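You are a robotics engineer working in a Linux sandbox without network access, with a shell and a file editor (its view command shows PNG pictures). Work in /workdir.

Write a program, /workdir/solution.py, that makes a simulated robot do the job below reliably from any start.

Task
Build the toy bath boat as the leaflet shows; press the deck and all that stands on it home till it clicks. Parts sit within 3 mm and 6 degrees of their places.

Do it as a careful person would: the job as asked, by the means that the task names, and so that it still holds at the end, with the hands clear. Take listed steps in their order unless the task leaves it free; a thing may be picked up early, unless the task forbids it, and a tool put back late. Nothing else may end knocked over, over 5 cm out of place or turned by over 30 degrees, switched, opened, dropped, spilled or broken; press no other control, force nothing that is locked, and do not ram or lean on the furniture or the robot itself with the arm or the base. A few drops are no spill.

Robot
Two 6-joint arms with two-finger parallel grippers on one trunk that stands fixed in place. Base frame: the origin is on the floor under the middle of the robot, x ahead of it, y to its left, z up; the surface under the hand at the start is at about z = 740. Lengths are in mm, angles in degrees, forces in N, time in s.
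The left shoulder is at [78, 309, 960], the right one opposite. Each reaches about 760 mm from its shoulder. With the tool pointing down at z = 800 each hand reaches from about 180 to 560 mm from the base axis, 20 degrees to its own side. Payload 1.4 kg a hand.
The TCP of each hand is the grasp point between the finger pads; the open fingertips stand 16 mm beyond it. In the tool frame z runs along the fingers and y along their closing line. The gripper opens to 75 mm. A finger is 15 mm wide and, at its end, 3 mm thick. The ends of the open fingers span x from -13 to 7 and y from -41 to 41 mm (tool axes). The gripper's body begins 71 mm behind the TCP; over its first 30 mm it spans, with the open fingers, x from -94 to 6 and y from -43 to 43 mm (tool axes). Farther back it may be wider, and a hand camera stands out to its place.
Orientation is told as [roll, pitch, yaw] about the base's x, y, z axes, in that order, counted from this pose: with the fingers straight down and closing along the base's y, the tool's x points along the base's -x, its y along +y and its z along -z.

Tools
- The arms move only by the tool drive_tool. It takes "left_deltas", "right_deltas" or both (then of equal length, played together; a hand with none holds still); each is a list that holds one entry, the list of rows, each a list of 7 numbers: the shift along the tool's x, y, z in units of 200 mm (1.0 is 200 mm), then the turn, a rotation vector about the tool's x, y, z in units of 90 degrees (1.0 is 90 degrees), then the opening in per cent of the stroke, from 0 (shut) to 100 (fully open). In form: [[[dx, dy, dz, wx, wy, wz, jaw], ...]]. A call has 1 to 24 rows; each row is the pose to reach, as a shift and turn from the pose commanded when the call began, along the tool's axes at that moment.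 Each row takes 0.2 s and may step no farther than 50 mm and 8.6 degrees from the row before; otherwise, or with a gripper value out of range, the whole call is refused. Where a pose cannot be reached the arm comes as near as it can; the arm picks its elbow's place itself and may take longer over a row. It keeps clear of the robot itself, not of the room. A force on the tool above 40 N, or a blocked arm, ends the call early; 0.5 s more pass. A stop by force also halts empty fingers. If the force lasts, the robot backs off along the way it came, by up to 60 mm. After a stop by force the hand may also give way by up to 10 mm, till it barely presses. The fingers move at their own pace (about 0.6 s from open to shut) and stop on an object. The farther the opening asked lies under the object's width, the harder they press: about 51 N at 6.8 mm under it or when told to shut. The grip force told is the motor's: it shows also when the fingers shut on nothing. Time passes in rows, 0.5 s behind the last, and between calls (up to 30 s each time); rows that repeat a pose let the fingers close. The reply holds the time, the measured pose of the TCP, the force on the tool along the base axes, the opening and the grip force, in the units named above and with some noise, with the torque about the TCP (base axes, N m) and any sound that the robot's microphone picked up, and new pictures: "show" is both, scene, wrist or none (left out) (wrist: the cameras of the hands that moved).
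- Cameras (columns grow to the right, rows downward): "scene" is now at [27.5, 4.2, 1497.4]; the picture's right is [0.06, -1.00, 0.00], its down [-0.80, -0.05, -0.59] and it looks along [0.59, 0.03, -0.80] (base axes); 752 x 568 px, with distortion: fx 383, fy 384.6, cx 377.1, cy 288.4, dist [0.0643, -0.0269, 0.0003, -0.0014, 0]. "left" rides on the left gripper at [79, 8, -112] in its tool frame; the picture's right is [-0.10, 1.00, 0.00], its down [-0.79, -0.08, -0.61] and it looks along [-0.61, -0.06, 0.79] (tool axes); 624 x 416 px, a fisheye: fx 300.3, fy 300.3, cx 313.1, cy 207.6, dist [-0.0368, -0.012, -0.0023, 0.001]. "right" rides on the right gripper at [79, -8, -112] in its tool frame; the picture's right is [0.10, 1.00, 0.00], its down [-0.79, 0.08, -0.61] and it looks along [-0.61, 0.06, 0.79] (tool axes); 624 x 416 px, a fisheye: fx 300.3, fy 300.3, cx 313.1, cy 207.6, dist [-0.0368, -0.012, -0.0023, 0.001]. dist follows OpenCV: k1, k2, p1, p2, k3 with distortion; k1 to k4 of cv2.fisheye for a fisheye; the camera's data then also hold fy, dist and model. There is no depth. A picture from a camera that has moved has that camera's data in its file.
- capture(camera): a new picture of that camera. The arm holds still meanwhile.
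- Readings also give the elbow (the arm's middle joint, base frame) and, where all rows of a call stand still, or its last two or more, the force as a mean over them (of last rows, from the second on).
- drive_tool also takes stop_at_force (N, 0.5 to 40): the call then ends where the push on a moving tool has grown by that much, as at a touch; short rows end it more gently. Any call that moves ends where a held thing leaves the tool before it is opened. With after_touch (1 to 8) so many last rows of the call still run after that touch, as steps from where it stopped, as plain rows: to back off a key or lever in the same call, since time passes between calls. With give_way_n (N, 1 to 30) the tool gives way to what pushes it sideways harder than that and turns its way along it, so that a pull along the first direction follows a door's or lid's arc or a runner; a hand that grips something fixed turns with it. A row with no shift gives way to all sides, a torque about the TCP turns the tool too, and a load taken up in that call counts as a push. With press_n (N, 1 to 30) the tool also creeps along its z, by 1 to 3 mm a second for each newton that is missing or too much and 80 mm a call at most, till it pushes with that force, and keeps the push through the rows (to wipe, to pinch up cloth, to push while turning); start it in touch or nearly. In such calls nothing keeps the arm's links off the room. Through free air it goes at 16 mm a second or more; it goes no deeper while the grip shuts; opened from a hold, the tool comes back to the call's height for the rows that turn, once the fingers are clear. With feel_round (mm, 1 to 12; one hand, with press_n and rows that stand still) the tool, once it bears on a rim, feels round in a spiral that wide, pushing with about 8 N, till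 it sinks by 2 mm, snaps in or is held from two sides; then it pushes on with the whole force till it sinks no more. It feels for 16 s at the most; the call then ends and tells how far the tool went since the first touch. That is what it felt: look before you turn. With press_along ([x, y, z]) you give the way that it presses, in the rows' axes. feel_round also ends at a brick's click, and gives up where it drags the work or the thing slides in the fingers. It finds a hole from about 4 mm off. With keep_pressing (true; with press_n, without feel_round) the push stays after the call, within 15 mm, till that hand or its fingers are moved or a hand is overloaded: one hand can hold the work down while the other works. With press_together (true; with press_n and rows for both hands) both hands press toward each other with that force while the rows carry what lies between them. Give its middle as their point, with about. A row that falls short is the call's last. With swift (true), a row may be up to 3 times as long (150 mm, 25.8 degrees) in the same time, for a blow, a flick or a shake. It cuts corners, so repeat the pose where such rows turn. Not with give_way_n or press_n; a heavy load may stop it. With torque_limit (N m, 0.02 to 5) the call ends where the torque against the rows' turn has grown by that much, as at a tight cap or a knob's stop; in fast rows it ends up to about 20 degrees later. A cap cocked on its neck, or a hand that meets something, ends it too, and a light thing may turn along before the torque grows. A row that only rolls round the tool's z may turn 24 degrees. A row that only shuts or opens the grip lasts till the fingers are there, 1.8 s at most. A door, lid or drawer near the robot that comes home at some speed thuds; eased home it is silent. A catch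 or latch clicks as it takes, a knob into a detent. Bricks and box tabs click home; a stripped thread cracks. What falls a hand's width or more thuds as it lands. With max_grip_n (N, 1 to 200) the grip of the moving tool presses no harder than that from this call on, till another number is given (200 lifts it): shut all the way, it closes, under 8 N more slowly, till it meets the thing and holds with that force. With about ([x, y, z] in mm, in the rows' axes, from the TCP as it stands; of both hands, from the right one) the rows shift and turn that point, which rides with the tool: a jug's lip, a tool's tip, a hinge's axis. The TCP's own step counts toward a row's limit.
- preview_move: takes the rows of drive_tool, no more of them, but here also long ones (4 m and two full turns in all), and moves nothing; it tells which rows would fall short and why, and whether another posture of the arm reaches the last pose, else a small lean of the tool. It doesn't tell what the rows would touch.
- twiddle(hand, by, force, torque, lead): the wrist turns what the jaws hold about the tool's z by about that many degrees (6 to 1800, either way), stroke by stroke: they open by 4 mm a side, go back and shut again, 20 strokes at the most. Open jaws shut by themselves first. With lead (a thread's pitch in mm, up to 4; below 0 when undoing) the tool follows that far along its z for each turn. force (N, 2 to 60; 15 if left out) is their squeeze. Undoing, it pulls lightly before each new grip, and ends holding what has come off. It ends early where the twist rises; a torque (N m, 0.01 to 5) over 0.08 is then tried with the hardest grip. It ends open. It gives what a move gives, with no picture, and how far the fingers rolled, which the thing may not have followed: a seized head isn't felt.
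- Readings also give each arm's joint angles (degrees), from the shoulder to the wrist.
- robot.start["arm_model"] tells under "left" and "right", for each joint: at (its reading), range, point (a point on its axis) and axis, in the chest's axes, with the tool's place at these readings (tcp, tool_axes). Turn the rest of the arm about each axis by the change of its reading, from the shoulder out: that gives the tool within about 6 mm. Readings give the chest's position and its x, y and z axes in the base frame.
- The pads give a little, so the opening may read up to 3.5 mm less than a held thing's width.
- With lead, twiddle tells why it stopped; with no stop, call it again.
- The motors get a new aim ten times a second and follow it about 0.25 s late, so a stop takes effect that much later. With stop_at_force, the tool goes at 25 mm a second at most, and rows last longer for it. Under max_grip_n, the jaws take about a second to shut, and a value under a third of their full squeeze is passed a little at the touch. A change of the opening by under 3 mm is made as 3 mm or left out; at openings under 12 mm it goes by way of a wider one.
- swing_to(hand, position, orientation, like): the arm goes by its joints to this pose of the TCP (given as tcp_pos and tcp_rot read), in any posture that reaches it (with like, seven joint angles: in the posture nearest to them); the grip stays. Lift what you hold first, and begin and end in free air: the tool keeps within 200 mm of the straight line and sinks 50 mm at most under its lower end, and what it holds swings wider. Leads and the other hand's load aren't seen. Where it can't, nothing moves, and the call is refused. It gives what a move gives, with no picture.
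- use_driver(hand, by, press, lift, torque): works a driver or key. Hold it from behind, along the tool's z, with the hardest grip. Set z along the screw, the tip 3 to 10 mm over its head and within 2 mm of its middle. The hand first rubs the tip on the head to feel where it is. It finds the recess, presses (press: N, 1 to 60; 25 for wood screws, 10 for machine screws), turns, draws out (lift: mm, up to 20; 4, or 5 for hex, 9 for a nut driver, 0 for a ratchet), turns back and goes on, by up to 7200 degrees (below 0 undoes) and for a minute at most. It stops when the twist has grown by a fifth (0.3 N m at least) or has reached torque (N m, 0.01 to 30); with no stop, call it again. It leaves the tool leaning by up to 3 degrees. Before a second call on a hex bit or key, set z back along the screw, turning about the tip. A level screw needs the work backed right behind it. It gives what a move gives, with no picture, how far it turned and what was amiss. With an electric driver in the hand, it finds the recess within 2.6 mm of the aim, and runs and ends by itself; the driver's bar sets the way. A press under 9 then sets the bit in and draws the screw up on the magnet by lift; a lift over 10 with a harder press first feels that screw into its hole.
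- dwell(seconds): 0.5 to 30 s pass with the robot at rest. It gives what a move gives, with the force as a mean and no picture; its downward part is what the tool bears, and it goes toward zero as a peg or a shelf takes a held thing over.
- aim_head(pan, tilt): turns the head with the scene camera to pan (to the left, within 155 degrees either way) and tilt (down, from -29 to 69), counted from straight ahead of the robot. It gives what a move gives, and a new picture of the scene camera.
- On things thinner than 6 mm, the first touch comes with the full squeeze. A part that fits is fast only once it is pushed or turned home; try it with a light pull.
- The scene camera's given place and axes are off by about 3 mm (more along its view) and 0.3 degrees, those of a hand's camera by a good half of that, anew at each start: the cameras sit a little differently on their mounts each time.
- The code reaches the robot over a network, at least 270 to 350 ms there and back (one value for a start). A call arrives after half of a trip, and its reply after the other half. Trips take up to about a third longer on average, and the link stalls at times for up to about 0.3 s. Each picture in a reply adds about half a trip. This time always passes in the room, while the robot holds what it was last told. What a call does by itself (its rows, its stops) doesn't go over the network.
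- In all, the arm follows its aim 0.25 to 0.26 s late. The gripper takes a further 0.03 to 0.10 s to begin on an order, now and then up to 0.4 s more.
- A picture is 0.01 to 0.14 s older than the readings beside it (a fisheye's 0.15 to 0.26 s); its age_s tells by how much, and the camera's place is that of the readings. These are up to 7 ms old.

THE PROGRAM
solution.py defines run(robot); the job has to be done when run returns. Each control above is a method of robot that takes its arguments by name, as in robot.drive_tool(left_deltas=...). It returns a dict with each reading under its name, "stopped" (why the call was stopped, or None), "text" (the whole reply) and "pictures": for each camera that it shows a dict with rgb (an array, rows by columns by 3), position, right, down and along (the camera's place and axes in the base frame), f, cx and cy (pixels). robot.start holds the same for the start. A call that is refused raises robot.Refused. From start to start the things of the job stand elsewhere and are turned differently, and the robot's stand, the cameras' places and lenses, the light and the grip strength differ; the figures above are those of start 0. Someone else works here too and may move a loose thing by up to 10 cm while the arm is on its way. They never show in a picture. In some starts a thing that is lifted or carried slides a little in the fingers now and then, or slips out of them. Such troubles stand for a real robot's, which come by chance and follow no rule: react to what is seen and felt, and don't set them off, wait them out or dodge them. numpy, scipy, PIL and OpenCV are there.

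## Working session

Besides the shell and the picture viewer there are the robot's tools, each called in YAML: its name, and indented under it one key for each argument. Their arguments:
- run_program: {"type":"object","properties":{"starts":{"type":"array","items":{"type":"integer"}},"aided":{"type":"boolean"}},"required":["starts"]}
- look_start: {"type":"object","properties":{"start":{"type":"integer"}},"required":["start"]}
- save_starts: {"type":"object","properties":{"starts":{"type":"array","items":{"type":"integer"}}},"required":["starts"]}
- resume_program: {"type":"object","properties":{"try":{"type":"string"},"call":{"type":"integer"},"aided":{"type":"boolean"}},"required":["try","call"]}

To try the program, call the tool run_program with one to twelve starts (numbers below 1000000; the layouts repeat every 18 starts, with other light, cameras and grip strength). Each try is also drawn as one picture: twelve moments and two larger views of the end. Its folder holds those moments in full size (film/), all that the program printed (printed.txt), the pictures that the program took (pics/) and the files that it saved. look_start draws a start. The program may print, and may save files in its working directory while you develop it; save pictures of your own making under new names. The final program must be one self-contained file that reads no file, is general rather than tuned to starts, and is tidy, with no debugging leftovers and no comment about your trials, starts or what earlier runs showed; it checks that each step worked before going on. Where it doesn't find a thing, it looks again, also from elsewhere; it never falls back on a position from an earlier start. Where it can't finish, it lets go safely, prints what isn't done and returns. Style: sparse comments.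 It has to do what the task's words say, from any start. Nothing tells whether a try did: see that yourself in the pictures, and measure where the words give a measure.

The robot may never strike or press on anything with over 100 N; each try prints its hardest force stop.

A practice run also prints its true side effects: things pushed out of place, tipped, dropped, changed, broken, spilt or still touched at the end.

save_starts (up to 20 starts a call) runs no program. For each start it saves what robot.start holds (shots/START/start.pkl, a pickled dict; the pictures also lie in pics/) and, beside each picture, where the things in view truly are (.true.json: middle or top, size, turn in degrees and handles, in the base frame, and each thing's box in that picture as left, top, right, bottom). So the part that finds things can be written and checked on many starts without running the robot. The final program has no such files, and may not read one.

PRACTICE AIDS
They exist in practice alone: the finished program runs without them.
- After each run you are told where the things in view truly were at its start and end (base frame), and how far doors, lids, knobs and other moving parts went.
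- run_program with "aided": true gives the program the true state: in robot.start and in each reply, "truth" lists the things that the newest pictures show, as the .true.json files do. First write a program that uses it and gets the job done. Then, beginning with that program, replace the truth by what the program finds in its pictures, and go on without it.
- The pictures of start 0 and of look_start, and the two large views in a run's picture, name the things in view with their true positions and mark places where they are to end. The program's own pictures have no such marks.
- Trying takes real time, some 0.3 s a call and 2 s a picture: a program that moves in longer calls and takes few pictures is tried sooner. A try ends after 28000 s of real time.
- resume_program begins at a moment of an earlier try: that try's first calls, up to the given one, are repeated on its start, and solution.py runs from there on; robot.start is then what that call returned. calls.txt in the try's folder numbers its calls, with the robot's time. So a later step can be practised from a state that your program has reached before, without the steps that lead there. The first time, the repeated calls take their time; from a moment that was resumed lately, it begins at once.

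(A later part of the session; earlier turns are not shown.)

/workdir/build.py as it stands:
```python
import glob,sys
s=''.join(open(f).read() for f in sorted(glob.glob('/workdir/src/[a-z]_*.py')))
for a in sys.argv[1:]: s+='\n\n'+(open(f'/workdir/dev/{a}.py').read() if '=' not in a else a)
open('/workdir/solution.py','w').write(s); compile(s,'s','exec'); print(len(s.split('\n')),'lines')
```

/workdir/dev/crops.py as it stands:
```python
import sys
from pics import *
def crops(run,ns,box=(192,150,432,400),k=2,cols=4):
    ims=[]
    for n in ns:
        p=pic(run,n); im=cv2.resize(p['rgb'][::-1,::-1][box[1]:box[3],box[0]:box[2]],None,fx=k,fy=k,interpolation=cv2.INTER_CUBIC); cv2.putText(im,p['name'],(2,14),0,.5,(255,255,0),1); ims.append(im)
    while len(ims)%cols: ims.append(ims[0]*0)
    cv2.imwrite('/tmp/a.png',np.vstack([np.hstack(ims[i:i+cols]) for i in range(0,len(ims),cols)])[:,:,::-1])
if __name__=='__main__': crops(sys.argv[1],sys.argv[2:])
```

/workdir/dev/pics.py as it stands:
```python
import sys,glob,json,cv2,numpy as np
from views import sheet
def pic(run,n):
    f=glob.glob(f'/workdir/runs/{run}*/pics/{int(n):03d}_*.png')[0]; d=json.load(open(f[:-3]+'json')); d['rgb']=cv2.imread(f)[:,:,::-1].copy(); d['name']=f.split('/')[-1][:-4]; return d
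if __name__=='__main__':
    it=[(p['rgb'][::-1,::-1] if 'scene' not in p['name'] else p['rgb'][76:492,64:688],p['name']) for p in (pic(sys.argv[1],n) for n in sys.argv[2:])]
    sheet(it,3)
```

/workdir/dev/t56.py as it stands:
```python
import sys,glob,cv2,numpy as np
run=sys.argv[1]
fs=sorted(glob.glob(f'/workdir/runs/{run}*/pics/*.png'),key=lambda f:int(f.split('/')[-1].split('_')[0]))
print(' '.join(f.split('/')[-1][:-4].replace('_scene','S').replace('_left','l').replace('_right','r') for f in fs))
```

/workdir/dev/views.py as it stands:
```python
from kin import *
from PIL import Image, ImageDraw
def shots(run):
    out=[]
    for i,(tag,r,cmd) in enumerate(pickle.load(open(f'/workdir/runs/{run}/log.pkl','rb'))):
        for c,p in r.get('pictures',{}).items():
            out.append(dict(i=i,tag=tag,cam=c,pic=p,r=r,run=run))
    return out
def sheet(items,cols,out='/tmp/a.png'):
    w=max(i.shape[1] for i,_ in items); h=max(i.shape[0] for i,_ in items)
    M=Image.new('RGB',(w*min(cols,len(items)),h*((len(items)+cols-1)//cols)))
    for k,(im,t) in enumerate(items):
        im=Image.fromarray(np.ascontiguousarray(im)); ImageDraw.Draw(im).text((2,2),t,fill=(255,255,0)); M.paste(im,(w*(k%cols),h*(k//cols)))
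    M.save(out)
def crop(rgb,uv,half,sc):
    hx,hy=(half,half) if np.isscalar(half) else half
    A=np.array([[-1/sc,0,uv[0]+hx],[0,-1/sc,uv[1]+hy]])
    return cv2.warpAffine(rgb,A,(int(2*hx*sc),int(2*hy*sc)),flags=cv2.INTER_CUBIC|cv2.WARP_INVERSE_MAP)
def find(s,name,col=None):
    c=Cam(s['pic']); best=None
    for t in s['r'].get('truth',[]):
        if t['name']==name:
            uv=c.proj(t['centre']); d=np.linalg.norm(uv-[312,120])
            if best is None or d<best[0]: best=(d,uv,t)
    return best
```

```bash
cd /workdir && cat src/b_shapes.py | sed -n 1,200p; grep -n "roof" src/*.py
```

```text
# ---------------------------------------------------------------- shapes

def prism(outline, z0, z1):
    return np.array([(x, y, z) for z in (z0, z1) for x, y in outline], float)


def box(x0, x1, y0, y1, z0, z1):
    return prism([(x0, y0), (x1, y0), (x1, y1), (x0, y1)], z0, z1)


def lathe(profile, x=0.0, y=0.0, sides=24):
    a = np.arange(sides) * 2 * np.pi / sides
    return np.concatenate([np.c_[x + r * np.cos(a), y + r * np.sin(a), np.full(sides, z)] for r, z in profile])


def peg(x, y, r, z0, z1, bevel):
    return lathe([(r, z0), (r, z1 - bevel), (r - bevel, z1)], x, y, 16)


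def plug(x, a, b, z0, z1, bevel):
    return np.r_[box(x - a, x + a, -b, b, z0, z1 - bevel),
                 box(x - a + bevel, x + a - bevel, bevel - b, b - bevel, z1, z1)[:4]]


def soft_box(a, b, z0, z1, r, r_low=None):
    points = []
    for z, sign, rz in ((z0, -1, r if r_low is None else r_low), (z1, 1, r)):
        for e in np.radians([0, 30, 60, 90]):
            for k, (sx, sy) in enumerate(((1, 1), (-1, 1), (-1, -1), (1, -1))):
                for t in np.radians(90 * k + np.array([0, 30, 60, 90])):
                    out = r - rz + rz * np.cos(e)
                    points.append((sx * (a - r) + out * np.cos(t), sy * (b - r) + out * np.sin(t),
                                   z + sign * rz * (np.sin(e) - 1)))
    return np.array(points)


def inset(outline, d):
    P = np.array(outline, float)
    n = unit(np.roll(P, -1, 0) - P) @ [[0, 1], [-1, 0]]
    m = np.roll(n, 1, 0)
    return P + d * (n + m) / (1 + (n * m).sum(1))[:, None]


def across(points):
    return points[:, [0, 2, 1]]


class Shape:
    """A union of convex solids, each with its paint, and points sampled along their edges."""

    def __init__(self, solids, step=1.5):
        self.solids = solids
        self.planes, self.balls, volumes, rows, first = [], [], [], [], 0
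        for points, _ in solids:
            hull = ConvexHull(points)
            eq = hull.equations
            self.planes.append(eq[np.unique(eq.round(4), axis=0, return_index=True)[1]])
            volumes.append(hull.volume)
            middle = (points.min(0) + points.max(0)) / 2
            self.balls.append(np.r_[middle, np.linalg.norm(points - middle, axis=1).max()])
            for f, (corners, neighbours) in enumerate(zip(hull.simplices, hull.neighbors)):
                for k, g in enumerate(neighbours):
                    i, j = np.delete(corners, k)
                    if g > f and eq[f, :3] @ eq[g, :3] < 0.9995:
                        n = max(1, int(round(np.linalg.norm(points[i] - points[j]) / step)))
                        rows += [(first + i, first + j, (m + 0.5) / n, *eq[f, :3], *eq[g, :3]) for m in range(n)]
            first += len(points)
        rows = np.array(rows)
        self.balls = np.array(self.balls)
        self.corners = np.concatenate([points for points, _ in solids])
        self.paints = np.array([PAINTS.index(paint) for _, paint in solids])
        a, b = self.corners[rows[:, :2].astype(int).T]
        self.points, self.tangents = a + (b - a) * rows[:, 2:3], unit(b - a)
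        self.faces = rows[:, 3:].reshape(-1, 2, 3)
        self.sharp = (self.faces[:, 0] * self.faces[:, 1]).sum(1) < 0.4
        self.low, self.high = self.corners.min(0), self.corners.max(0)
        self.middle = (self.low + self.high) / 2
        self.radius = np.linalg.norm(self.corners - self.middle, axis=1).max()
        self.boxes = [(points.min(0), points.max(0)) for points, _ in solids]
        self.centre = np.average(self.balls[:, :3], 0, volumes)
        wrapping = ConvexHull(self.corners)
        self.extremes, self.facets, self.area = self.corners[wrapping.vertices], wrapping.equations, wrapping.area / 4
        probes = np.r_[self.extremes, self.corners, self.points]
        self.probes = probes[np.unique(np.floor(probes / 2.5), axis=0, return_index=True)[1]]

    def cast(self, origin, rays):
        """Depth, paint and surface normal where each ray first meets the shape."""
        depth, paint, normal = np.full(len(rays), np.inf), np.zeros(len(rays), int), np.zeros((len(rays), 3))
        to = self.middle - origin
        toward = np.flatnonzero(to @ to - np.maximum(rays @ to, 0) ** 2 < self.radius ** 2 + 0.1)
        to = self.balls[:, :3] - origin
        near = (to * to).sum(1) - np.maximum(rays[toward] @ to.T, 0) ** 2 < self.balls[:, 3] ** 2 + 0.1
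        for index in np.flatnonzero(near.any(0)):
            which, planes = toward[near[:, index]], self.planes[index]
            rate = rays[which] @ planes[:, :3].T
            rate[rate == 0] = 1e-12
            t = -(planes[:, :3] @ origin + planes[:, 3]) / rate
            entries = np.where(rate < 0, t, -np.inf)
            face = entries.argmax(1)
            enter = entries[np.arange(len(which)), face]
            hit = (enter < np.where(rate > 0, t, np.inf).min(1)) & (enter > 0) & (enter < depth[which])
            which = which[hit]
            depth[which], paint[which], normal[which] = enter[hit], self.paints[index], planes[face[hit], :3]
        return depth, paint, normal

    def toppled(self, R):
        """How the shape comes to rest when it is set down so turned."""
        down, heights = -R[2], -(self.facets[:, :3] @ self.centre + self.facets[:, 3])
        for _ in range(12):
            down = self.facets[(self.facets[:, :3] @ down / heights).argmax(), :3]
        return aligning(R @ down, -UP) @ R

    def distance(self, X, limit):
        """How far the nearest of the points is from the shape (below zero inside), up to the limit."""
        X = X[((X > self.low - limit) & (X < self.high + limit)).all(1)]
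        for planes, (low, high) in zip(self.planes, self.boxes) if len(X) else ():
            near = X[((X > low - limit) & (X < high + limit)).all(1)]
            if len(near):
                limit = min(limit, (near @ planes[:, :3].T + planes[:, 3]).max(1).min())
        return limit


# Colours as seen when the table is scaled to (1, 1, 1).
COLOURS = {
    "table": (0.93, 0.93, 0.93), "red": (1.0, 0.32, 0.29), "beige": (1.25, 0.98, 0.58), "white": (1.42, 1.4, 1.37),
    "black": (0.36, 0.36, 0.34), "green": (0.31, 0.7, 0.38), "blue": (0.38, 0.6, 0.98), "yellow": (1.45, 1.18, 0.38),
    "orange": (1.25, 0.68, 0.35), "steel": (0.92, 0.92, 0.9), "wood": (1.1, 0.82, 0.55), "finger": (0.44, 0.43, 0.42),
    "glass": (0.3, 0.37, 0.5),
}
PAINTS = list(COLOURS)


def clearance(a, A, b, B, limit):
    """The gap between shape a at pose A and shape b at pose B, up to the limit."""
    T = inv(A) @ B
    if np.linalg.norm(apply(T, b.middle) - a.middle) > a.radius + b.radius + limit:
        return limit
    return b.distance(apply(inv(T), a.probes), a.distance(apply(T, b.probes), limit))


def painted(paint, *solids):
    return [(points, paint) for points in solids]


HULL_OUTLINE = np.array([(-102.3, -19.8), (-94.4, -29), (43.2, -29), (78.5, -18.9), (103.4, 0),
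                         (78.5, 18.9), (43.2, 29), (-94.4, 29), (-102.3, 19.8)])


def hull_solids():
    outer, inner = HULL_OUTLINE, inset(HULL_OUTLINE, 2.9)
    solids = [prism(outer, 0, 3)]
    solids += [prism([outer[i - 1], outer[i], inner[i], inner[i - 1]], 0, 40) for i in (0, 1, 3, 4, 5, 6, 8)]
    for s, aft, fore in ((-1, 1, 2), (1, 7, 6)):
        solids += [prism([outer[i], inner[i], (x, 26.1 * s), (x, 29 * s)], 0, 40) for i, x in ((aft, -17.9), (fore, -10.3))]
        solids += [box(-17.9, -10.3, 26.1 * s, 29 * s, 0, 26.1), box(7.2, 49.2, 11.9 * s, 14.4 * s, 0, 9.6),
                   box(28.2 + 21 * s, 28.2 + 23.5 * s, -14.4, 14.4, 0, 9.6)]
    return painted("red", *solids)


def axle_solids():
    solids = painted("steel", across(lathe([(2.5, -33), (2.5, 33)], sides=12)))
    for s in (-1, 1):
        solids += painted("green", across(lathe([(22, 36.9 * s), (22, 38.9 * s)])),
                          across(lathe([(8.7, 31 * s), (8.7, 44.8 * s)], sides=12)),
                          *[box(-26.9, 26.9, 31 * s, 44.8 * s, -0.9, 0.9) @ rot("y", 22.5 + 45 * k).T for k in range(4)])
    return solids


def ring_solids():
    section = ((6.6, 1), (7.6, 0), (13.8, 0), (16, 2.2), (16, 6.8), (13.8, 9), (7.6, 9), (6.6, 8))
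    return painted("orange", *[np.array([(r * np.cos(t), r * np.sin(t), z) for t in np.radians([a, a + 18]) for r, z in section])
                               for a in range(0, 360, 18)])


# Each part upright, its origin under its middle (the axle's on its axis), x toward the bow.
SHAPES = {name: Shape(solids) for name, solids in {
    "hull": hull_solids(),
    "ballast": painted("steel", box(-20, 20, -11, 11, 0, 18)),
    "axle": axle_solids(),
    "deck": painted("beige", prism(inset(HULL_OUTLINE, 3.8), 0, 8), prism(HULL_OUTLINE, 8, 12.4),
                    plug(-17.1, 33.2, 14.2, 11, 20.8, 1), peg(-79.5, 0, 5.7, 11, 33.6, 1), peg(72.4, 0, 2.9, 11, 23.4, 0.8),
                    peg(42.2, 16.1, 2.9, 11, 19.4, 0.8), peg(42.2, -16.1, 2.9, 11, 19.4, 0.8)),
    "bollard": painted("black", lathe([(6.3, 0), (6.3, 13)]), lathe([(7.5, 12), (7.5, 14.5), (5, 15.7), (2, 16)])),
    "ring": ring_solids(),
    "cabin": painted("white", soft_box(40, 20, 0, 27.9, 2.6, 1), peg(-28.2, 0, 4.9, 27, 36.1, 1),
                     peg(-4.1, 0, 4.9, 27, 36.1, 1), plug(24.2, 7.9, 12.1, 27, 35.8, 1))
    + painted("glass", *[across(lathe([(4, -20.1), (4, 20.1)], x, 16.4, 16)) for x in (-27.2, -9.1, 9.1, 27.2)]),
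    "stack": painted("yellow", lathe([(9, 0), (9, 29)])) + painted("black", lathe([(9, 29), (9, 40)])),
    "wheelhouse": painted("blue", soft_box(13, 18, 0, 25.5, 2.3, 1), plug(0, 7.5, 11.7, 24, 32, 1))
    + painted("glass", box(0, 13.1, -12.8, 12.8, 12.7, 21.3), box(-9, 9, -18.1, 18.1, 12.7, 21.3)),
    "roof": painted("red", soft_box(15, 22, 0, 10.4, 3.7, 1), peg(0, 0, 2.8, 9, 19, 0.8)),
    "beacon": painted("green", lathe([(7.5, 0)] + [(7.5 * np.cos(e), 10.5 + 7.5 * np.sin(e)) for e in np.radians(range(0, 81, 20))])),
    "mast": painted("white", lathe([(7, 0), (7, 16.9), (4.7, 19.9)]), lathe([(4.7, 5), (4.7, 80.2)]), peg(0, 0, 3.1, 79, 90, 0.8)),
    "pennant": painted("blue", lathe([(6, 0), (6, 19), (4, 21)]), across(prism([(-5, 1.5), (-5, 19.5), (-34.3, 10.6)], -0.8, 0.8))),
    "board": painted("wood", box(-70, 70, -27.8, 27.8, 0, 9.8), *[peg(x, 0, 2.9, 9, 20, 0.8) for x in (-43, 43)]),
}.items()}

FINGERTIP = 15.5
FINGER_SECTIONS = ((FINGERTIP, -5.9, 6.7, 2.8, 0.1), (-10.8, -27.7, 6.5, 7.6, 0.6),
src/b_shapes.py:192:    "roof": painted("red", soft_box(15, 22, 0, 10.4, 3.7, 1), peg(0, 0, 2.8, 9, 19, 0.8)),
src/e_parts.py:26:    "roof": Kind(2, SHORT, [Hold((0, 0, 6.6), Y_AXIS, 44, 0), Hold((0, 0, 6.6), X_AXIS, 30, 0), Hold((0, 0, 16), None, 5.6, 3)]),
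src/e_parts.py:51:    "roof": Step("roof", "wheelhouse", (0, 0, 25.9), 6.1, True),
src/e_parts.py:52:    "beacon": Step("beacon", "roof", (0, 0, 10.8), 8.2, True),
src/i_scout.py:5:SEARCH_ORDER = ("hull", "deck", "board", "mast", "cabin", "axle", "wheelhouse", "roof", "stack", "ring", "pennant", "beacon", "bollard", "ballast")
```

```bash
cd /workdir/dev && python t56.py 045_start317 | tr ' ' '\n' | awk '{n=$0+0; if (n>=880 && n<=1700) printf "%s ", $0}'; echo
```

```text
882l 888l 915l 918S 920r 922r 925r 932r 936r 942r 961r 963r 968r 985r 989r 1004r 1009r 1029r 1035r 1054r 1056r 1061r 1084r 1093r 1096S 1099r 1101r 1104r 1109r 1113r 1117r 1134r 1136r 1141r 1163r 1165r 1169r 1187r 1189r 1193r 1209r 1214r 1231r 1233r 1237r 1253r 1263r 1266S 1269r 1271r 1274r 1280r 1284r 1289r 1307r 1309r 1313r 1329r 1331r 1335r 1350r 1352r 1356r 1369r 1373r 1393r 1395r 1399r 1413r 1416r 1427r 1430S 1433r 1435r 1438r 1445r 1449r 1453r 1466r 1471r 1486r 1490r 1507r 1511S 1513r 1515r 1518r 1524r 1528r 1533r 1550r 1553S 1555r 1557r 1560r 1571r 1575r 1586r 1589r 1591r 1594r 1600r 1604r 1609r 1630r 1634S 1636r 1638r 1641r 1653r 1656r 1667r 1669r 1671r 1674r 1688r 1692r 
```

```bash
cd /workdir/dev && python crops.py 045_start317 932 936 942 961 963 968 985 989 1004 1009 1528 1533 && cp /tmp/a.png /tmp/a1.png; python pics.py 045_start317 932 936 942 1093 1524 1533; cp /tmp/a.png /tmp/a2.png
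```

```text
(no output)
```

View /tmp/a1.png

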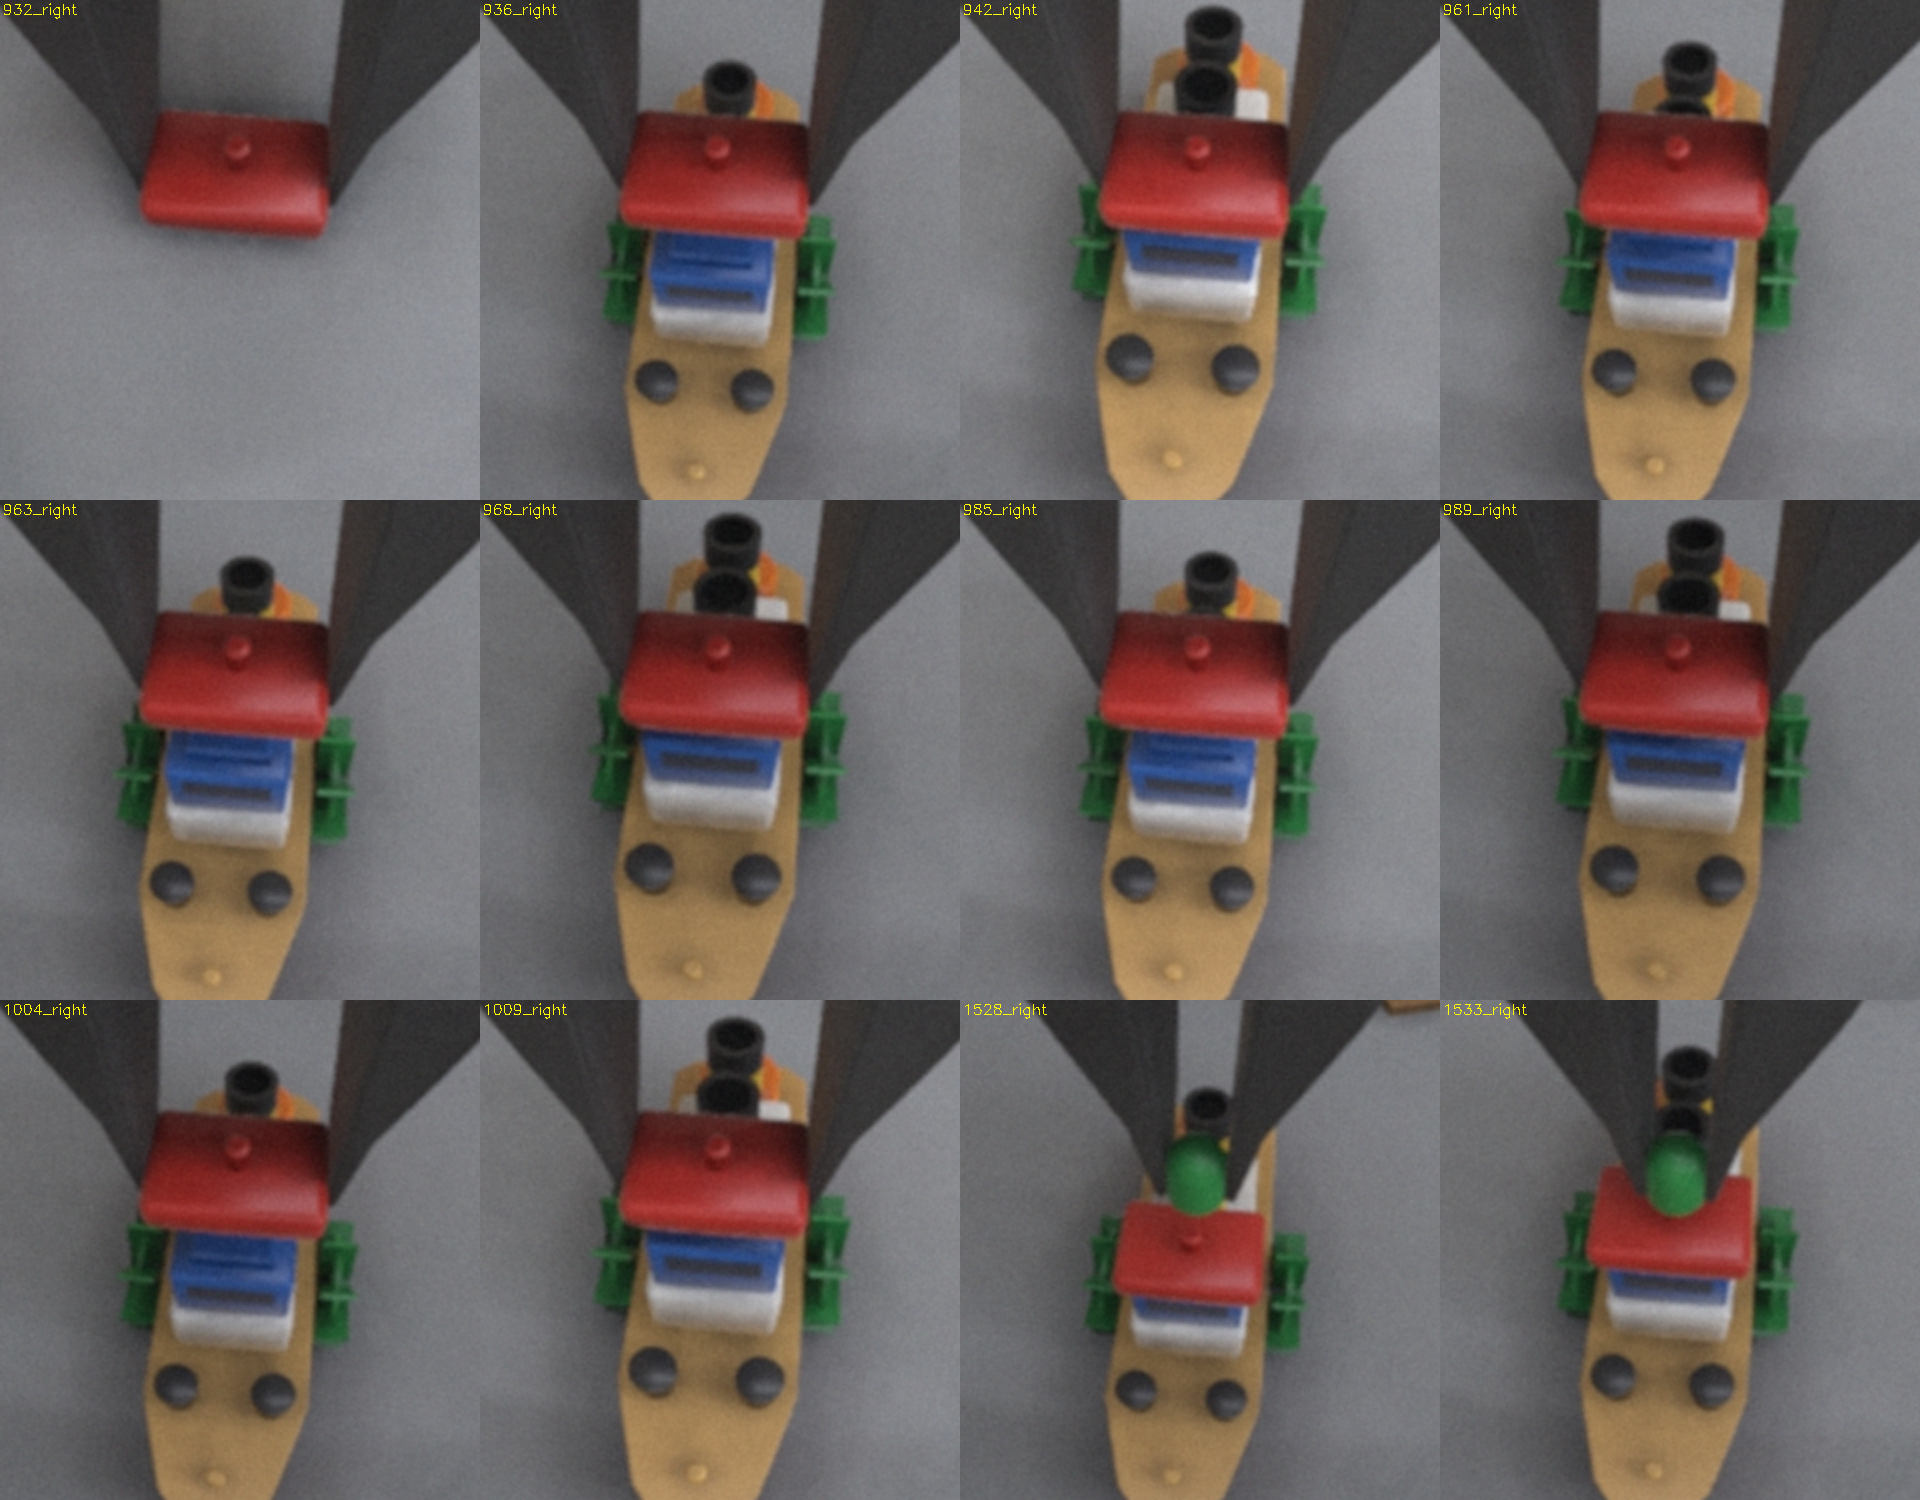

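```bash
cd /workdir && cat dev/spy.py; cat dev/lg.sh; cat src/g_rig.py 2>/dev/null | head -5; ls src; python build.py spy
```

```text
# development harness
import pickle,os,time
np.set_printoptions(precision=1,suppress=True,linewidth=190)
NAMES={'red boat hull':'hull','beige boat deck':'deck','white cabin':'cabin','blue wheelhouse':'wheelhouse','red roof':'roof','black bollard':'bollard','yellow smokestack':'stack','white mast':'mast','blue pennant':'pennant','orange life ring':'ring','green beacon':'beacon','steel ballast block':'ballast','green paddle axle':'axle'}
LOG=None
def log(*a):
    global LOG
    if LOG is None: LOG=open('log.txt','w')
    print(*a,file=LOG,flush=True)
_print=print
def print(*a,**k):
    _print(*a,**k)
    if 'file' not in k: log('PRINT',*a)
class Spy:
    def __init__(s,robot): s.r=robot; s.start=robot.start; s.Refused=robot.Refused; s.n=0; s.truth=[]; s.pic=None; s.t=0; s.npic=0
    def __getattr__(s,k):
        def f(**kw):
            r=getattr(s.r,k)(**kw); s.n+=1; s.t=r.get('time_s',s.t)
            if r.get('pictures'): s.pic=list(r['pictures'].values())[0]; s.truth=r.get('truth',[]); s.npic=s.n; spy_moved(s)
            ex=[l for l in r.get('text','').split('\n') if l and not l.startswith(('stops so far','time_s','left_','right_','chest','head','left joints','right joints')) and k=='drive_tool']
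            if ex or r.get('stopped'): log(f'   !! call {s.n}',r.get('stopped'),ex)
            return r
        return f
SEENAT={}; TOUCHED=set()
def spy_moved(s):
    for k in {NAMES.get(t['name'],t['name']) for t in s.truth}:
        C=[np.array(t['centre'],float) for t in s.truth if NAMES.get(t['name'],t['name'])==k]; L=SEENAT.setdefault(k,[]); n=2 if k in('bollard','ring','stack') else 1
        new=[c for c in C if all(np.linalg.norm(c-p)>8 for p in L)]
        for c in new:
            if len(L)>=n and k not in TOUCHED: log(f'MOVED {k} call {s.n} to {c} from {min(L,key=lambda p:np.linalg.norm(c-p))}')
        if len(C)==n: L[:]=C
        else:
            L[:]=[next((c for c in C if np.linalg.norm(c-p)<=8),p) for p in L]+new
def spy_overlay(view,rgb,outlines,sc=2):
    im=cv2.resize(rgb,None,fx=sc,fy=sc,interpolation=cv2.INTER_CUBIC)
    for o in outlines:
        for p,w,er,tr in zip((view.project(o.place())+.5)*sc-.5,o.weight,o.errors(),o.trust):
            cv2.circle(im,tuple(np.round(p*16).astype(int)),13,(0,255,0) if w>0.3*tr and abs(er)<0.8 else (255,255,0) if w>0.3*tr else (255,0,255),-1,cv2.LINE_AA,4)
    return im[::-1,::-1] if view.lens.fisheye else im
def spy_wrap(cls,name,after=None,before=None):
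    f=getattr(cls,name)
    def g(self,*a,**k):
        if before: before(self,*a,**k)
        r=f(self,*a,**k)
        if after: after(self,r,*a,**k)
        return r
    setattr(cls,name,g)
def spy_true(s,p):
    t=[t for t in s.truth if NAMES.get(t['name'])==p.kind]
    if not t: return ''
    t=min(t,key=lambda t:np.linalg.norm(t['centre']-p.middle)); return f" true-est {t['centre']-p.middle} tilt {t['tilt']} yaw {t['yaw']}/{heading(p.T[:3,0]):.0f}"
def spy_match(rig,r,view,parts=None):
    s=rig.robot
    if parts and parts[0].state in('held','fitted'): return
    os.makedirs('ov',exist_ok=True); known=rig.known
    cv2.imwrite(f'ov/{s.npic:04d}.jpg',spy_overlay(view,s.pic['rgb'],[Outline(view,p,known).match(2) for p in known if p.support is not None])[:,:,::-1],[1,85])
    if parts: log(f'  found {s.npic}',parts[0].kind,parts[0].middle,f'up {parts[0].T[2,:3]} support',parts[0].support and round(parts[0].support,2),spy_true(s,parts[0])); return
    txt=''
    for p in known:
        if p.state=='held': txt=f' held {gap(p.frame.T,inv(p.grasp.T))*[1,1,1,57,57,57]} sd{np.sqrt(np.diag(p.frame.cov()))*[1,1,1,57,57,57]}'+spy_true(s,p)
    log(f'  look {s.npic} {"hand" if view.lens.fisheye else "scene"}',' '.join(f'{p.kind[:4]}{"*" if p.state=="held" else ""}={p.support:.1f}' for p in known if p.support is not None and (p.support<.5 or p.state=='held' or p.kind=='hull')),txt)
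spy_wrap(Rig,'match',spy_match)
spy_wrap(Rig,'settle',lambda rig,r,*a,**k:log(f'  settle {rig.robot.n} miss {r:.1f}'))
SPY={}
def spy_state(arm):
    p=arm.load; name=SPY.get('name')
    return f"F{arm.force} lead{gap(arm.aim,arm.reading)[:3]} "+(f"at{gap(inv(SPY['job'].seat(name))@p.T@inv(SPY['alike']),np.eye(4))*[1,1,1,57,57,57]}" if name and p else '')
spy_wrap(Rig,'lower',lambda rig,r,arm,T:log(f'  lower {rig.robot.n} left {arm.hand.T[2,3]-T[2,3]:.1f}',spy_state(arm)))
spy_wrap(Rig,'press',lambda rig,r,arm,f:log(f'  press {rig.robot.n} {f}',spy_state(arm)))
def spy_pick(job,part,move):
    SPY['name']=None; T=part.T@move.grasp.T; TOUCHED.clear(); TOUCHED.update([part.kind]+(['bollard','ring','stack'] if 0 else []))
    log(f'PICK {part.kind} call {job.rig.robot.n} t={job.rig.robot.t} {move.arm.name} at{part.middle} z-axis{T[:3,2]} q{move.arm.joints(T).round()} hold{move.grasp.hold.middle} pad{move.grasp.pad} open {move.opening} -> {move.goal[:3,3]} up{move.goal[2,:3]} q{move.arm.joints(move.goal@move.grasp.T).round()}')
spy_wrap(Job,'pick',lambda job,r,part,move:log(f'  width {move.arm.width}'),spy_pick)
def spy_drag(job,part,arm,T,stroke): log(f'DRAG {part.kind} call {job.rig.robot.n} {arm.name} at{part.middle} tool{T[:3,3]} z-axis{T[:3,2]} q{arm.joints(T).round()} stroke{stroke}')
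spy_wrap(Job,'drag',None,spy_drag)
def spy_fit(job,name,part,move): SPY.update(job=job,name=name,alike=inv(job.seat(name))@move.goal); log('FIT',name)
def spy_fitted(job,r,name,part,move): SPY['name']=None; log(f"DONE {name} support {part.support}",spy_true(job.rig.robot,part),'hull',spy_true(job.rig.robot,job.rig.hull))
spy_wrap(Job,'fit',spy_fitted,spy_fit)
spy_wrap(Scout,'inspect',None,lambda sc,part:log(f'INSPECT {part.kind} call {sc.rig.robot.n} {part.middle}'))
def truth_pose(t):
    n=NAMES[t['name']]; shape=SHAPES[n]
    R=rot('z',t['yaw']) if t['tilt']==0 else rot('z',t['yaw']+180)@rot('y',-90) if n!='pennant' else rot('z',t['yaw'])@rot('x',90)@rot('z',8.6)
    T=resting(shape,R,np.array(t['centre']))
    if n=='mast': T[2,3]+=10
    return T
_run=run
def run(robot):
    t=time.process_time(); _run(Spy(robot)); log('cpu',time.process_time()-t)
spy_wrap(Finder,'misfits',lambda f,r,rivals:f.view.lens.fisheye and log('  rivals',f.kind,[f'{s.score:.2f}/{m/r.min():.2f}/{apart(f.kind,s.T,rivals[0].T):.0f}' for s,m in zip(rivals,r)]))
def spy_frames(rig): return [rig.head,rig.head.parent]+[f for a in rig.arms for f in (a.hand,a.mount)]+[p.frame for p in rig.parts]
def spy_save(job,name):
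    rig=job.rig; F=spy_frames(rig); os.makedirs('state',exist_ok=True); log('STEP',name,'call',rig.robot.n,'t',rig.robot.t)
    d=dict(x=rig.belief.x,P=rig.belief.P,frames=[(f.base,f.gain,F.index(f.parent) if f.parent else None) for f in F],site=job.site,
      parts=[(p.state,p.fallen,p.origin) for p in rig.parts],fitted={k:rig.parts.index(p) for k,p in job.fitted.items()},
      arms=[{k:getattr(a,k) for k in ('q','reading','aim','width','force','jaw','squeeze','parked','adrift')} for a in rig.arms],name=name)
    pickle.dump(d,open(f'state/{rig.robot.n}.pkl','wb'))
def spy_load(job,f):
    d=pickle.load(open(f,'rb')); rig=job.rig; F=spy_frames(rig); rig.belief.x,rig.belief.P,job.site=d['x'],d['P'],d['site']
    for fr,(b,g,p) in zip(F,d['frames']): fr.base,fr.gain,fr.parent=b,g,None if p is None else F[p]
    for p,s in zip(rig.parts,d['parts']): p.state,p.fallen,p.origin=s
    job.fitted={k:rig.parts[i] for k,i in d['fitted'].items()}
    for a,s in zip(rig.arms,d['arms']): a.__dict__.update(s)
    return d['name']
spy_wrap(Job,'add',None,spy_save)
# lg.sh RUN 'from-pattern' N
grep -v -E "^MOVED.* by |None \['stops so" /workdir/runs/$1/log.txt | grep -A$3 -m1 "$2" | cut -c1-${4:-190}


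# ---------------------------------------------------------------- moving and looking

LEAD = np.r_[9.0, 9.0, 12.0, np.radians([1.5, 1.5, 1.5])]
a_geometry.py
b_shapes.py
c_vision.py
d_arm.py
e_parts.py
f_find.py
g_rig.py
h_plan.py
i_scout.py
j_job.py
2268 lines
```

run_program:
  starts: [317]
  aided: true

```text
start 317: the program ran to its end; ended at 1893 s after 1151 calls; force stops 0; side effects: none; picture: runs/046_start317/film.png
truly, at the start (base frame, mm): red boat hull middle [463.0, 33.0, 760.0], turned -93.0 degrees; steel ballast block middle [360.0, 85.0, 749.0], turned 120.0 degrees; green paddle axle middle [673.0, 21.0, 765.0], turned -130.0 degrees; orange life ring middle [334.0, 306.0, 744.0], turned 9.0 degrees; orange life ring middle [556.0, 299.0, 744.0], turned 119.0 degrees; beige boat deck middle [554.0, 82.0, 757.0], turned -86.0 degrees; black bollard middle [411.0, 237.0, 748.0], turned -168.0 degrees; black bollard middle [310.0, 93.0, 748.0], turned 116.0 degrees; white cabin middle [309.0, -63.0, 758.0], turned -46.0 degrees; blue wheelhouse middle [465.0, 217.0, 753.0], turned 149.0 degrees; red roof middle [410.0, -138.0, 749.0], turned 161.0 degrees; green beacon middle [367.0, -316.0, 749.0], turned -77.0 degrees; white mast middle [604.0, -132.0, 795.0], turned -70.0 degrees; blue pennant middle [509.0, -227.0, 744.0], turned 30.0 degrees; yellow smokestack middle [335.0, -266.0, 749.0], turned 109.0 degrees; yellow smokestack middle [466.0, -148.0, 749.0], turned 112.0 degrees
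truly, at the end (base frame, mm): red boat hull middle [332.0, 4.0, 760.0], turned 179.0 degrees; green paddle axle middle [347.0, 2.0, 769.0], turned 179.0 degrees; orange life ring middle [412.0, 2.0, 800.0], turned 74.0 degrees; beige boat deck middle [332.0, 4.0, 790.0], turned 179.0 degrees; black bollard middle [291.0, 20.0, 794.0], turned -67.0 degrees; black bollard middle [291.0, -12.0, 794.0], turned -129.0 degrees; white cabin middle [350.0, 3.0, 804.0], turned 179.0 degrees; blue wheelhouse middle [326.0, 4.0, 830.0], turned 179.0 degrees; red roof middle [326.0, 4.0, 850.0], turned 179.0 degrees; green beacon middle [326.0, 4.0, 860.0], turned -22.0 degrees; white mast middle [261.0, 5.0, 831.0], turned -104.0 degrees; blue pennant middle [275.0, 5.0, 877.0], turned 179.0 degrees; yellow smokestack middle [354.0, 3.0, 834.0], turned 64.0 degrees; yellow smokestack middle [378.0, 3.0, 834.0], turned 159.0 degrees
Setback: the ballast is not where it was
The boat is built.
```

```bash
cd /workdir && cp dev/sol_044.py solution.py && sh dev/lg.sh 046_start317 "PICK roof" 45 230; grep -n "^DONE\|^FIT" runs/046_start317/log.txt | cut -c1-200
```

```text
PICK roof call 825 t=1407.2 right at[ 411.4 -139.   750.2] z-axis[-0.  0. -1.] q[20. 48. 89. 45. 89. 39.] hold(0, 0, 6.6) pad(0.4, 0.0, 10.5) open 56.0 -> [326.1   2.8 841.6] up[ 0. -0.  1.] q[44. 40. 78. 62. 90. 44.]
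  look 827 hand hull=0.9 
  settle 830 miss 1.0
  look 831 hand hull=1.0 
  settle 835 miss 0.9
  look 838 hand hull=1.0 roof*=0.8  held [-1.   0.1  0.3  0.   0.3  0. ] sd[0.2 0.2 0.3 0.4 0.5 0.4] true-est [-1.1  2.1  0. ] tilt 0 yaw 160.0/160
  width 43.3
FIT roof
  look 842 hand cabi=0.4 roof*=0.8  held [-0.9  0.1  0.2 -0.   0.3  0.1] sd[0.2 0.1 0.3 0.4 0.5 0.4] true-est [-0.2 -0.2 -1.6] tilt 3 yaw 180.0/180
  settle 846 miss 0.6
  look 847 hand roof*=0.8  held [-0.8  0.1  0.2 -0.   0.3  0.2] sd[0.2 0.1 0.3 0.4 0.5 0.3] true-est [ 0.4 -0.8 -1.2] tilt 3 yaw 179.0/179
  settle 848 miss 0.5
  lower 854 left 7.0 F[1.9 1.4 6.5] lead[ -0.4   1.7 -10.9] at[ 0.5  0.6  5.6  0.1  0.  -0.1]
  press 855 6 F[-0.5  0.1  6.5] lead[  2.   -0.4 -15.5] at[-0.3  1.4  5.3  0.2  0.  -0.2]
  press 856 12 F[-2.4 -1.7 11.9] lead[  4.3  -2.4 -31.3] at[-1.2  1.5  5.2  0.3  0.2 -0.3]
  press 857 1.0 F[-1.2 -1.2  0.4] lead[ 0.9  0.1 -3. ] at[-0.8  1.7  5.5  0.1 -0.1 -0.2]
  look 860 hand roof*=0.8  held [-0.7  0.   0.1 -0.   0.3  0.2] sd[0.2 0.1 0.3 0.4 0.5 0.3] true-est [-1.  -0.3 -1.5] tilt 3 yaw 180.0/180
  settle 863 miss 0.9
  look 864 hand roof*=0.9  held [-0.6  0.   0.1 -0.   0.2  0.3] sd[0.2 0.1 0.3 0.4 0.4 0.3] true-est [-0.3  0.4 -1.4] tilt 3 yaw 180.0/179
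  settle 866 miss 0.5
  lower 874 left 3.2 F[3.4 2.2 5.4] lead[ -0.1  -0.2 -11.2] at[ 0.3  0.2  1.8 -0.1 -0.  -0.1]
  press 875 6 F[-0.4 -0.8  5.5] lead[  1.6  -0.9 -15.4] at[-0.7  0.6  1.4 -0.1  0.1 -0.2]
  press 876 12 F[-0.6  0.1 12.9] lead[  4.5  -3.3 -30.7] at[-1.   0.3  0.7 -0.2  0.3 -0.2]
  press 877 18 F[-0.8 -0.8 17.9] lead[  5.6  -5.3 -46.8] at[-1.3  0.4  0.3 -0.1  0.2 -0.2]
   !! call 878 None ['heard: snap']
  press 878 24 F[-0.8  0.2 23.3] lead[  7.7  -7.4 -61.6] at[-0.9  0.8 -1.1  0.1  0.2 -0.3]
  press 879 1.0 F[-1.4 -1.8 -0.3] lead[ 1.3 -0.5 -3.4] at[ 0.1  0.4 -0.3 -0.2 -0.1 -0.3]
  look 882 hand  
DONE roof support 0.7869975670110838  true-est [ 0.4  0.1 -1.5] tilt 0 yaw 179.0/179 hull  true-est [ 0.1  0.3 -0.9] tilt 0 yaw 179.0/179
STEP beacon call 882 t 1484.3
  look 885 scene hull=0.8 boll=0.3 boll=0.1 stac=0.3 
INSPECT beacon call 885 [ 366.5 -319.2  748.9]
  look 887 hand hull=0.9 ring=0.4 mast=0.3 
  found 887 beacon [ 366.2 -318.9  748.8] up [0. 0. 1.] support 1.0  true-est [0.8 2.9 0.2] tilt 0 yaw -77.0/-11
PICK beacon call 887 t=1499.5 right at[ 366.2 -318.9  748.8] z-axis[ 0. -0. -1.] q[-10.  32. 119.  28.  90.  47.] hold(0, 0, 8.3) pad(0.4, 0.0, 10.5) open 27.0 -> [325.5   2.7 852.6] up[ 0. -0.  1.] q[44. 39. 77. 64. 90. 45.]
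  look 889 hand  
  settle 891 miss 1.1
  look 892 hand  
  settle 898 miss 0.3
  look 901 hand beac*=0.7  held [ 0.6 -0.  -0.7  0.   0.1  0. ] sd[0.3 0.2 0.4 0.5 0.6 2.8] true-est [0.4 3.5 0.6] tilt 0 yaw -77.0/-11
  width 13.9
FIT beacon
  look 905 hand beac*=0.9  held [ 0.8 -0.  -0.7 -0.   0.1  0.1] sd[0.3 0.2 0.4 0.5 0.6 2.8] true-est [ 0.6  0.1 -1.1] tilt 1 yaw -22.0/44
  settle 909 miss 1.0
  look 910 hand ring=0.0 beac*=0.9  held [ 0.9 -0.  -0.8  0.   0.2  0.1] sd[0.3 0.2 0.4 0.4 0.6 2.8] true-est [ 1.   0.2 -0.4] tilt 1 yaw -22.0/44
  settle 914 miss 0.7
97:FIT ballast
107:DONE ballast support 0.8193702472627021  true-est [0.8 1.2 0.5] tilt 0 yaw -179.0/-180 hull  true-est [ 0.4  1.1 -0. ] tilt 0 yaw -180.0/-180
134:FIT axle
147:DONE axle support 0.6018409514584511  true-est [ 0.3 -0.  -0.4] tilt 9 yaw -180.0/-180 hull  true-est [ 0.4 -0.1 -0.3] tilt 0 yaw -180.0/-180
160:FIT deck
178:DONE deck support 0.9754532932763827  true-est [ 0.9  0.2 -0.7] tilt 0 yaw 180.0/180 hull  true-est [ 0.9  0.  -0.6] tilt 0 yaw 180.0/180
191:FIT port bollard
201:DONE port bollard support 0.7942540556300777  true-est [ 0.4  0.2 -0.9] tilt 0 yaw -129.0/179 hull  true-est [ 0.5  0.9 -0.6] tilt 0 yaw 179.0/179
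214:FIT starboard bollard
226:DONE starboard bollard support 0.8547223695879568  true-est [ 0.5  0.5 -0.3] tilt 0 yaw -67.0/179 hull  true-est [ 0.1  0.5 -0.5] tilt 0 yaw 179.0/179
239:FIT lower ring
249:DONE lower ring support 0.9733333333333334  true-est [-0.   0.4 -0.2] tilt 0 yaw 56.0/179 hull  true-est [ 0.1 -0.3 -0.6] tilt 0 yaw 179.0/179
262:FIT upper ring
272:DONE upper ring support 0.8592595462741036  true-est [-0.3  0.1 -0.7] tilt 0 yaw 75.0/179 hull  true-est [ 0.  -0.3 -0.8] tilt 0 yaw 179.0/179
286:FIT cabin
299:DONE cabin support 0.8070062711385295  true-est [ 0.2  1.3 -1. ] tilt 0 yaw 180.0/180 hull  true-est [-0.1  0.9 -0.7] tilt 0 yaw 180.0/180
340:FIT aft stack
350:DONE aft stack support 0.6504624898545998  true-est [-0.8 -0.1 -1.4] tilt 0 yaw 160.0/-180 hull  true-est [-0.2 -0.  -0.5] tilt 0 yaw 180.0/-180
377:FIT fore stack
390:DONE fore stack support 0.5961121617663517  true-est [-0.3 -0.  -1.9] tilt 0 yaw 64.0/180 hull  true-est [ 0.3  0.4 -0.9] tilt 0 yaw 180.0/180
419:FIT wheelhouse
430:DONE wheelhouse support 0.9180190789667108  true-est [-0.  -0.1 -1.8] tilt 0 yaw 180.0/180 hull  true-est [ 0.6  0.1 -0.7] tilt 0 yaw 180.0/180
443:FIT roof
464:DONE roof support 0.7869975670110838  true-est [ 0.4  0.1 -1.5] tilt 0 yaw 179.0/179 hull  true-est [ 0.1  0.3 -0.9] tilt 0 yaw 179.0/179
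477:FIT beacon
486:DONE beacon support 0.9521990067181875  true-est [ 0.7 -0.3 -1.7] tilt 0 yaw -21.0/179 hull  true-est [ 0.9 -0.3 -1.1] tilt 0 yaw 179.0/179
513:FIT mast
526:DONE mast support 0.8032855971643179  true-est [-0.2 -0.2 -0.9] tilt 0 yaw -104.0/179 hull  true-est [-1.  -0.2 -1. ] tilt 0 yaw 179.0/179
570:FIT pennant
589:DONE pennant support 0.8171943723471872  true-est [ 0.7  0.8 -0.6] tilt 0 yaw 179.0/-180 hull  true-est [-0.1  0.6 -0.7] tilt 0 yaw 179.0/179
```

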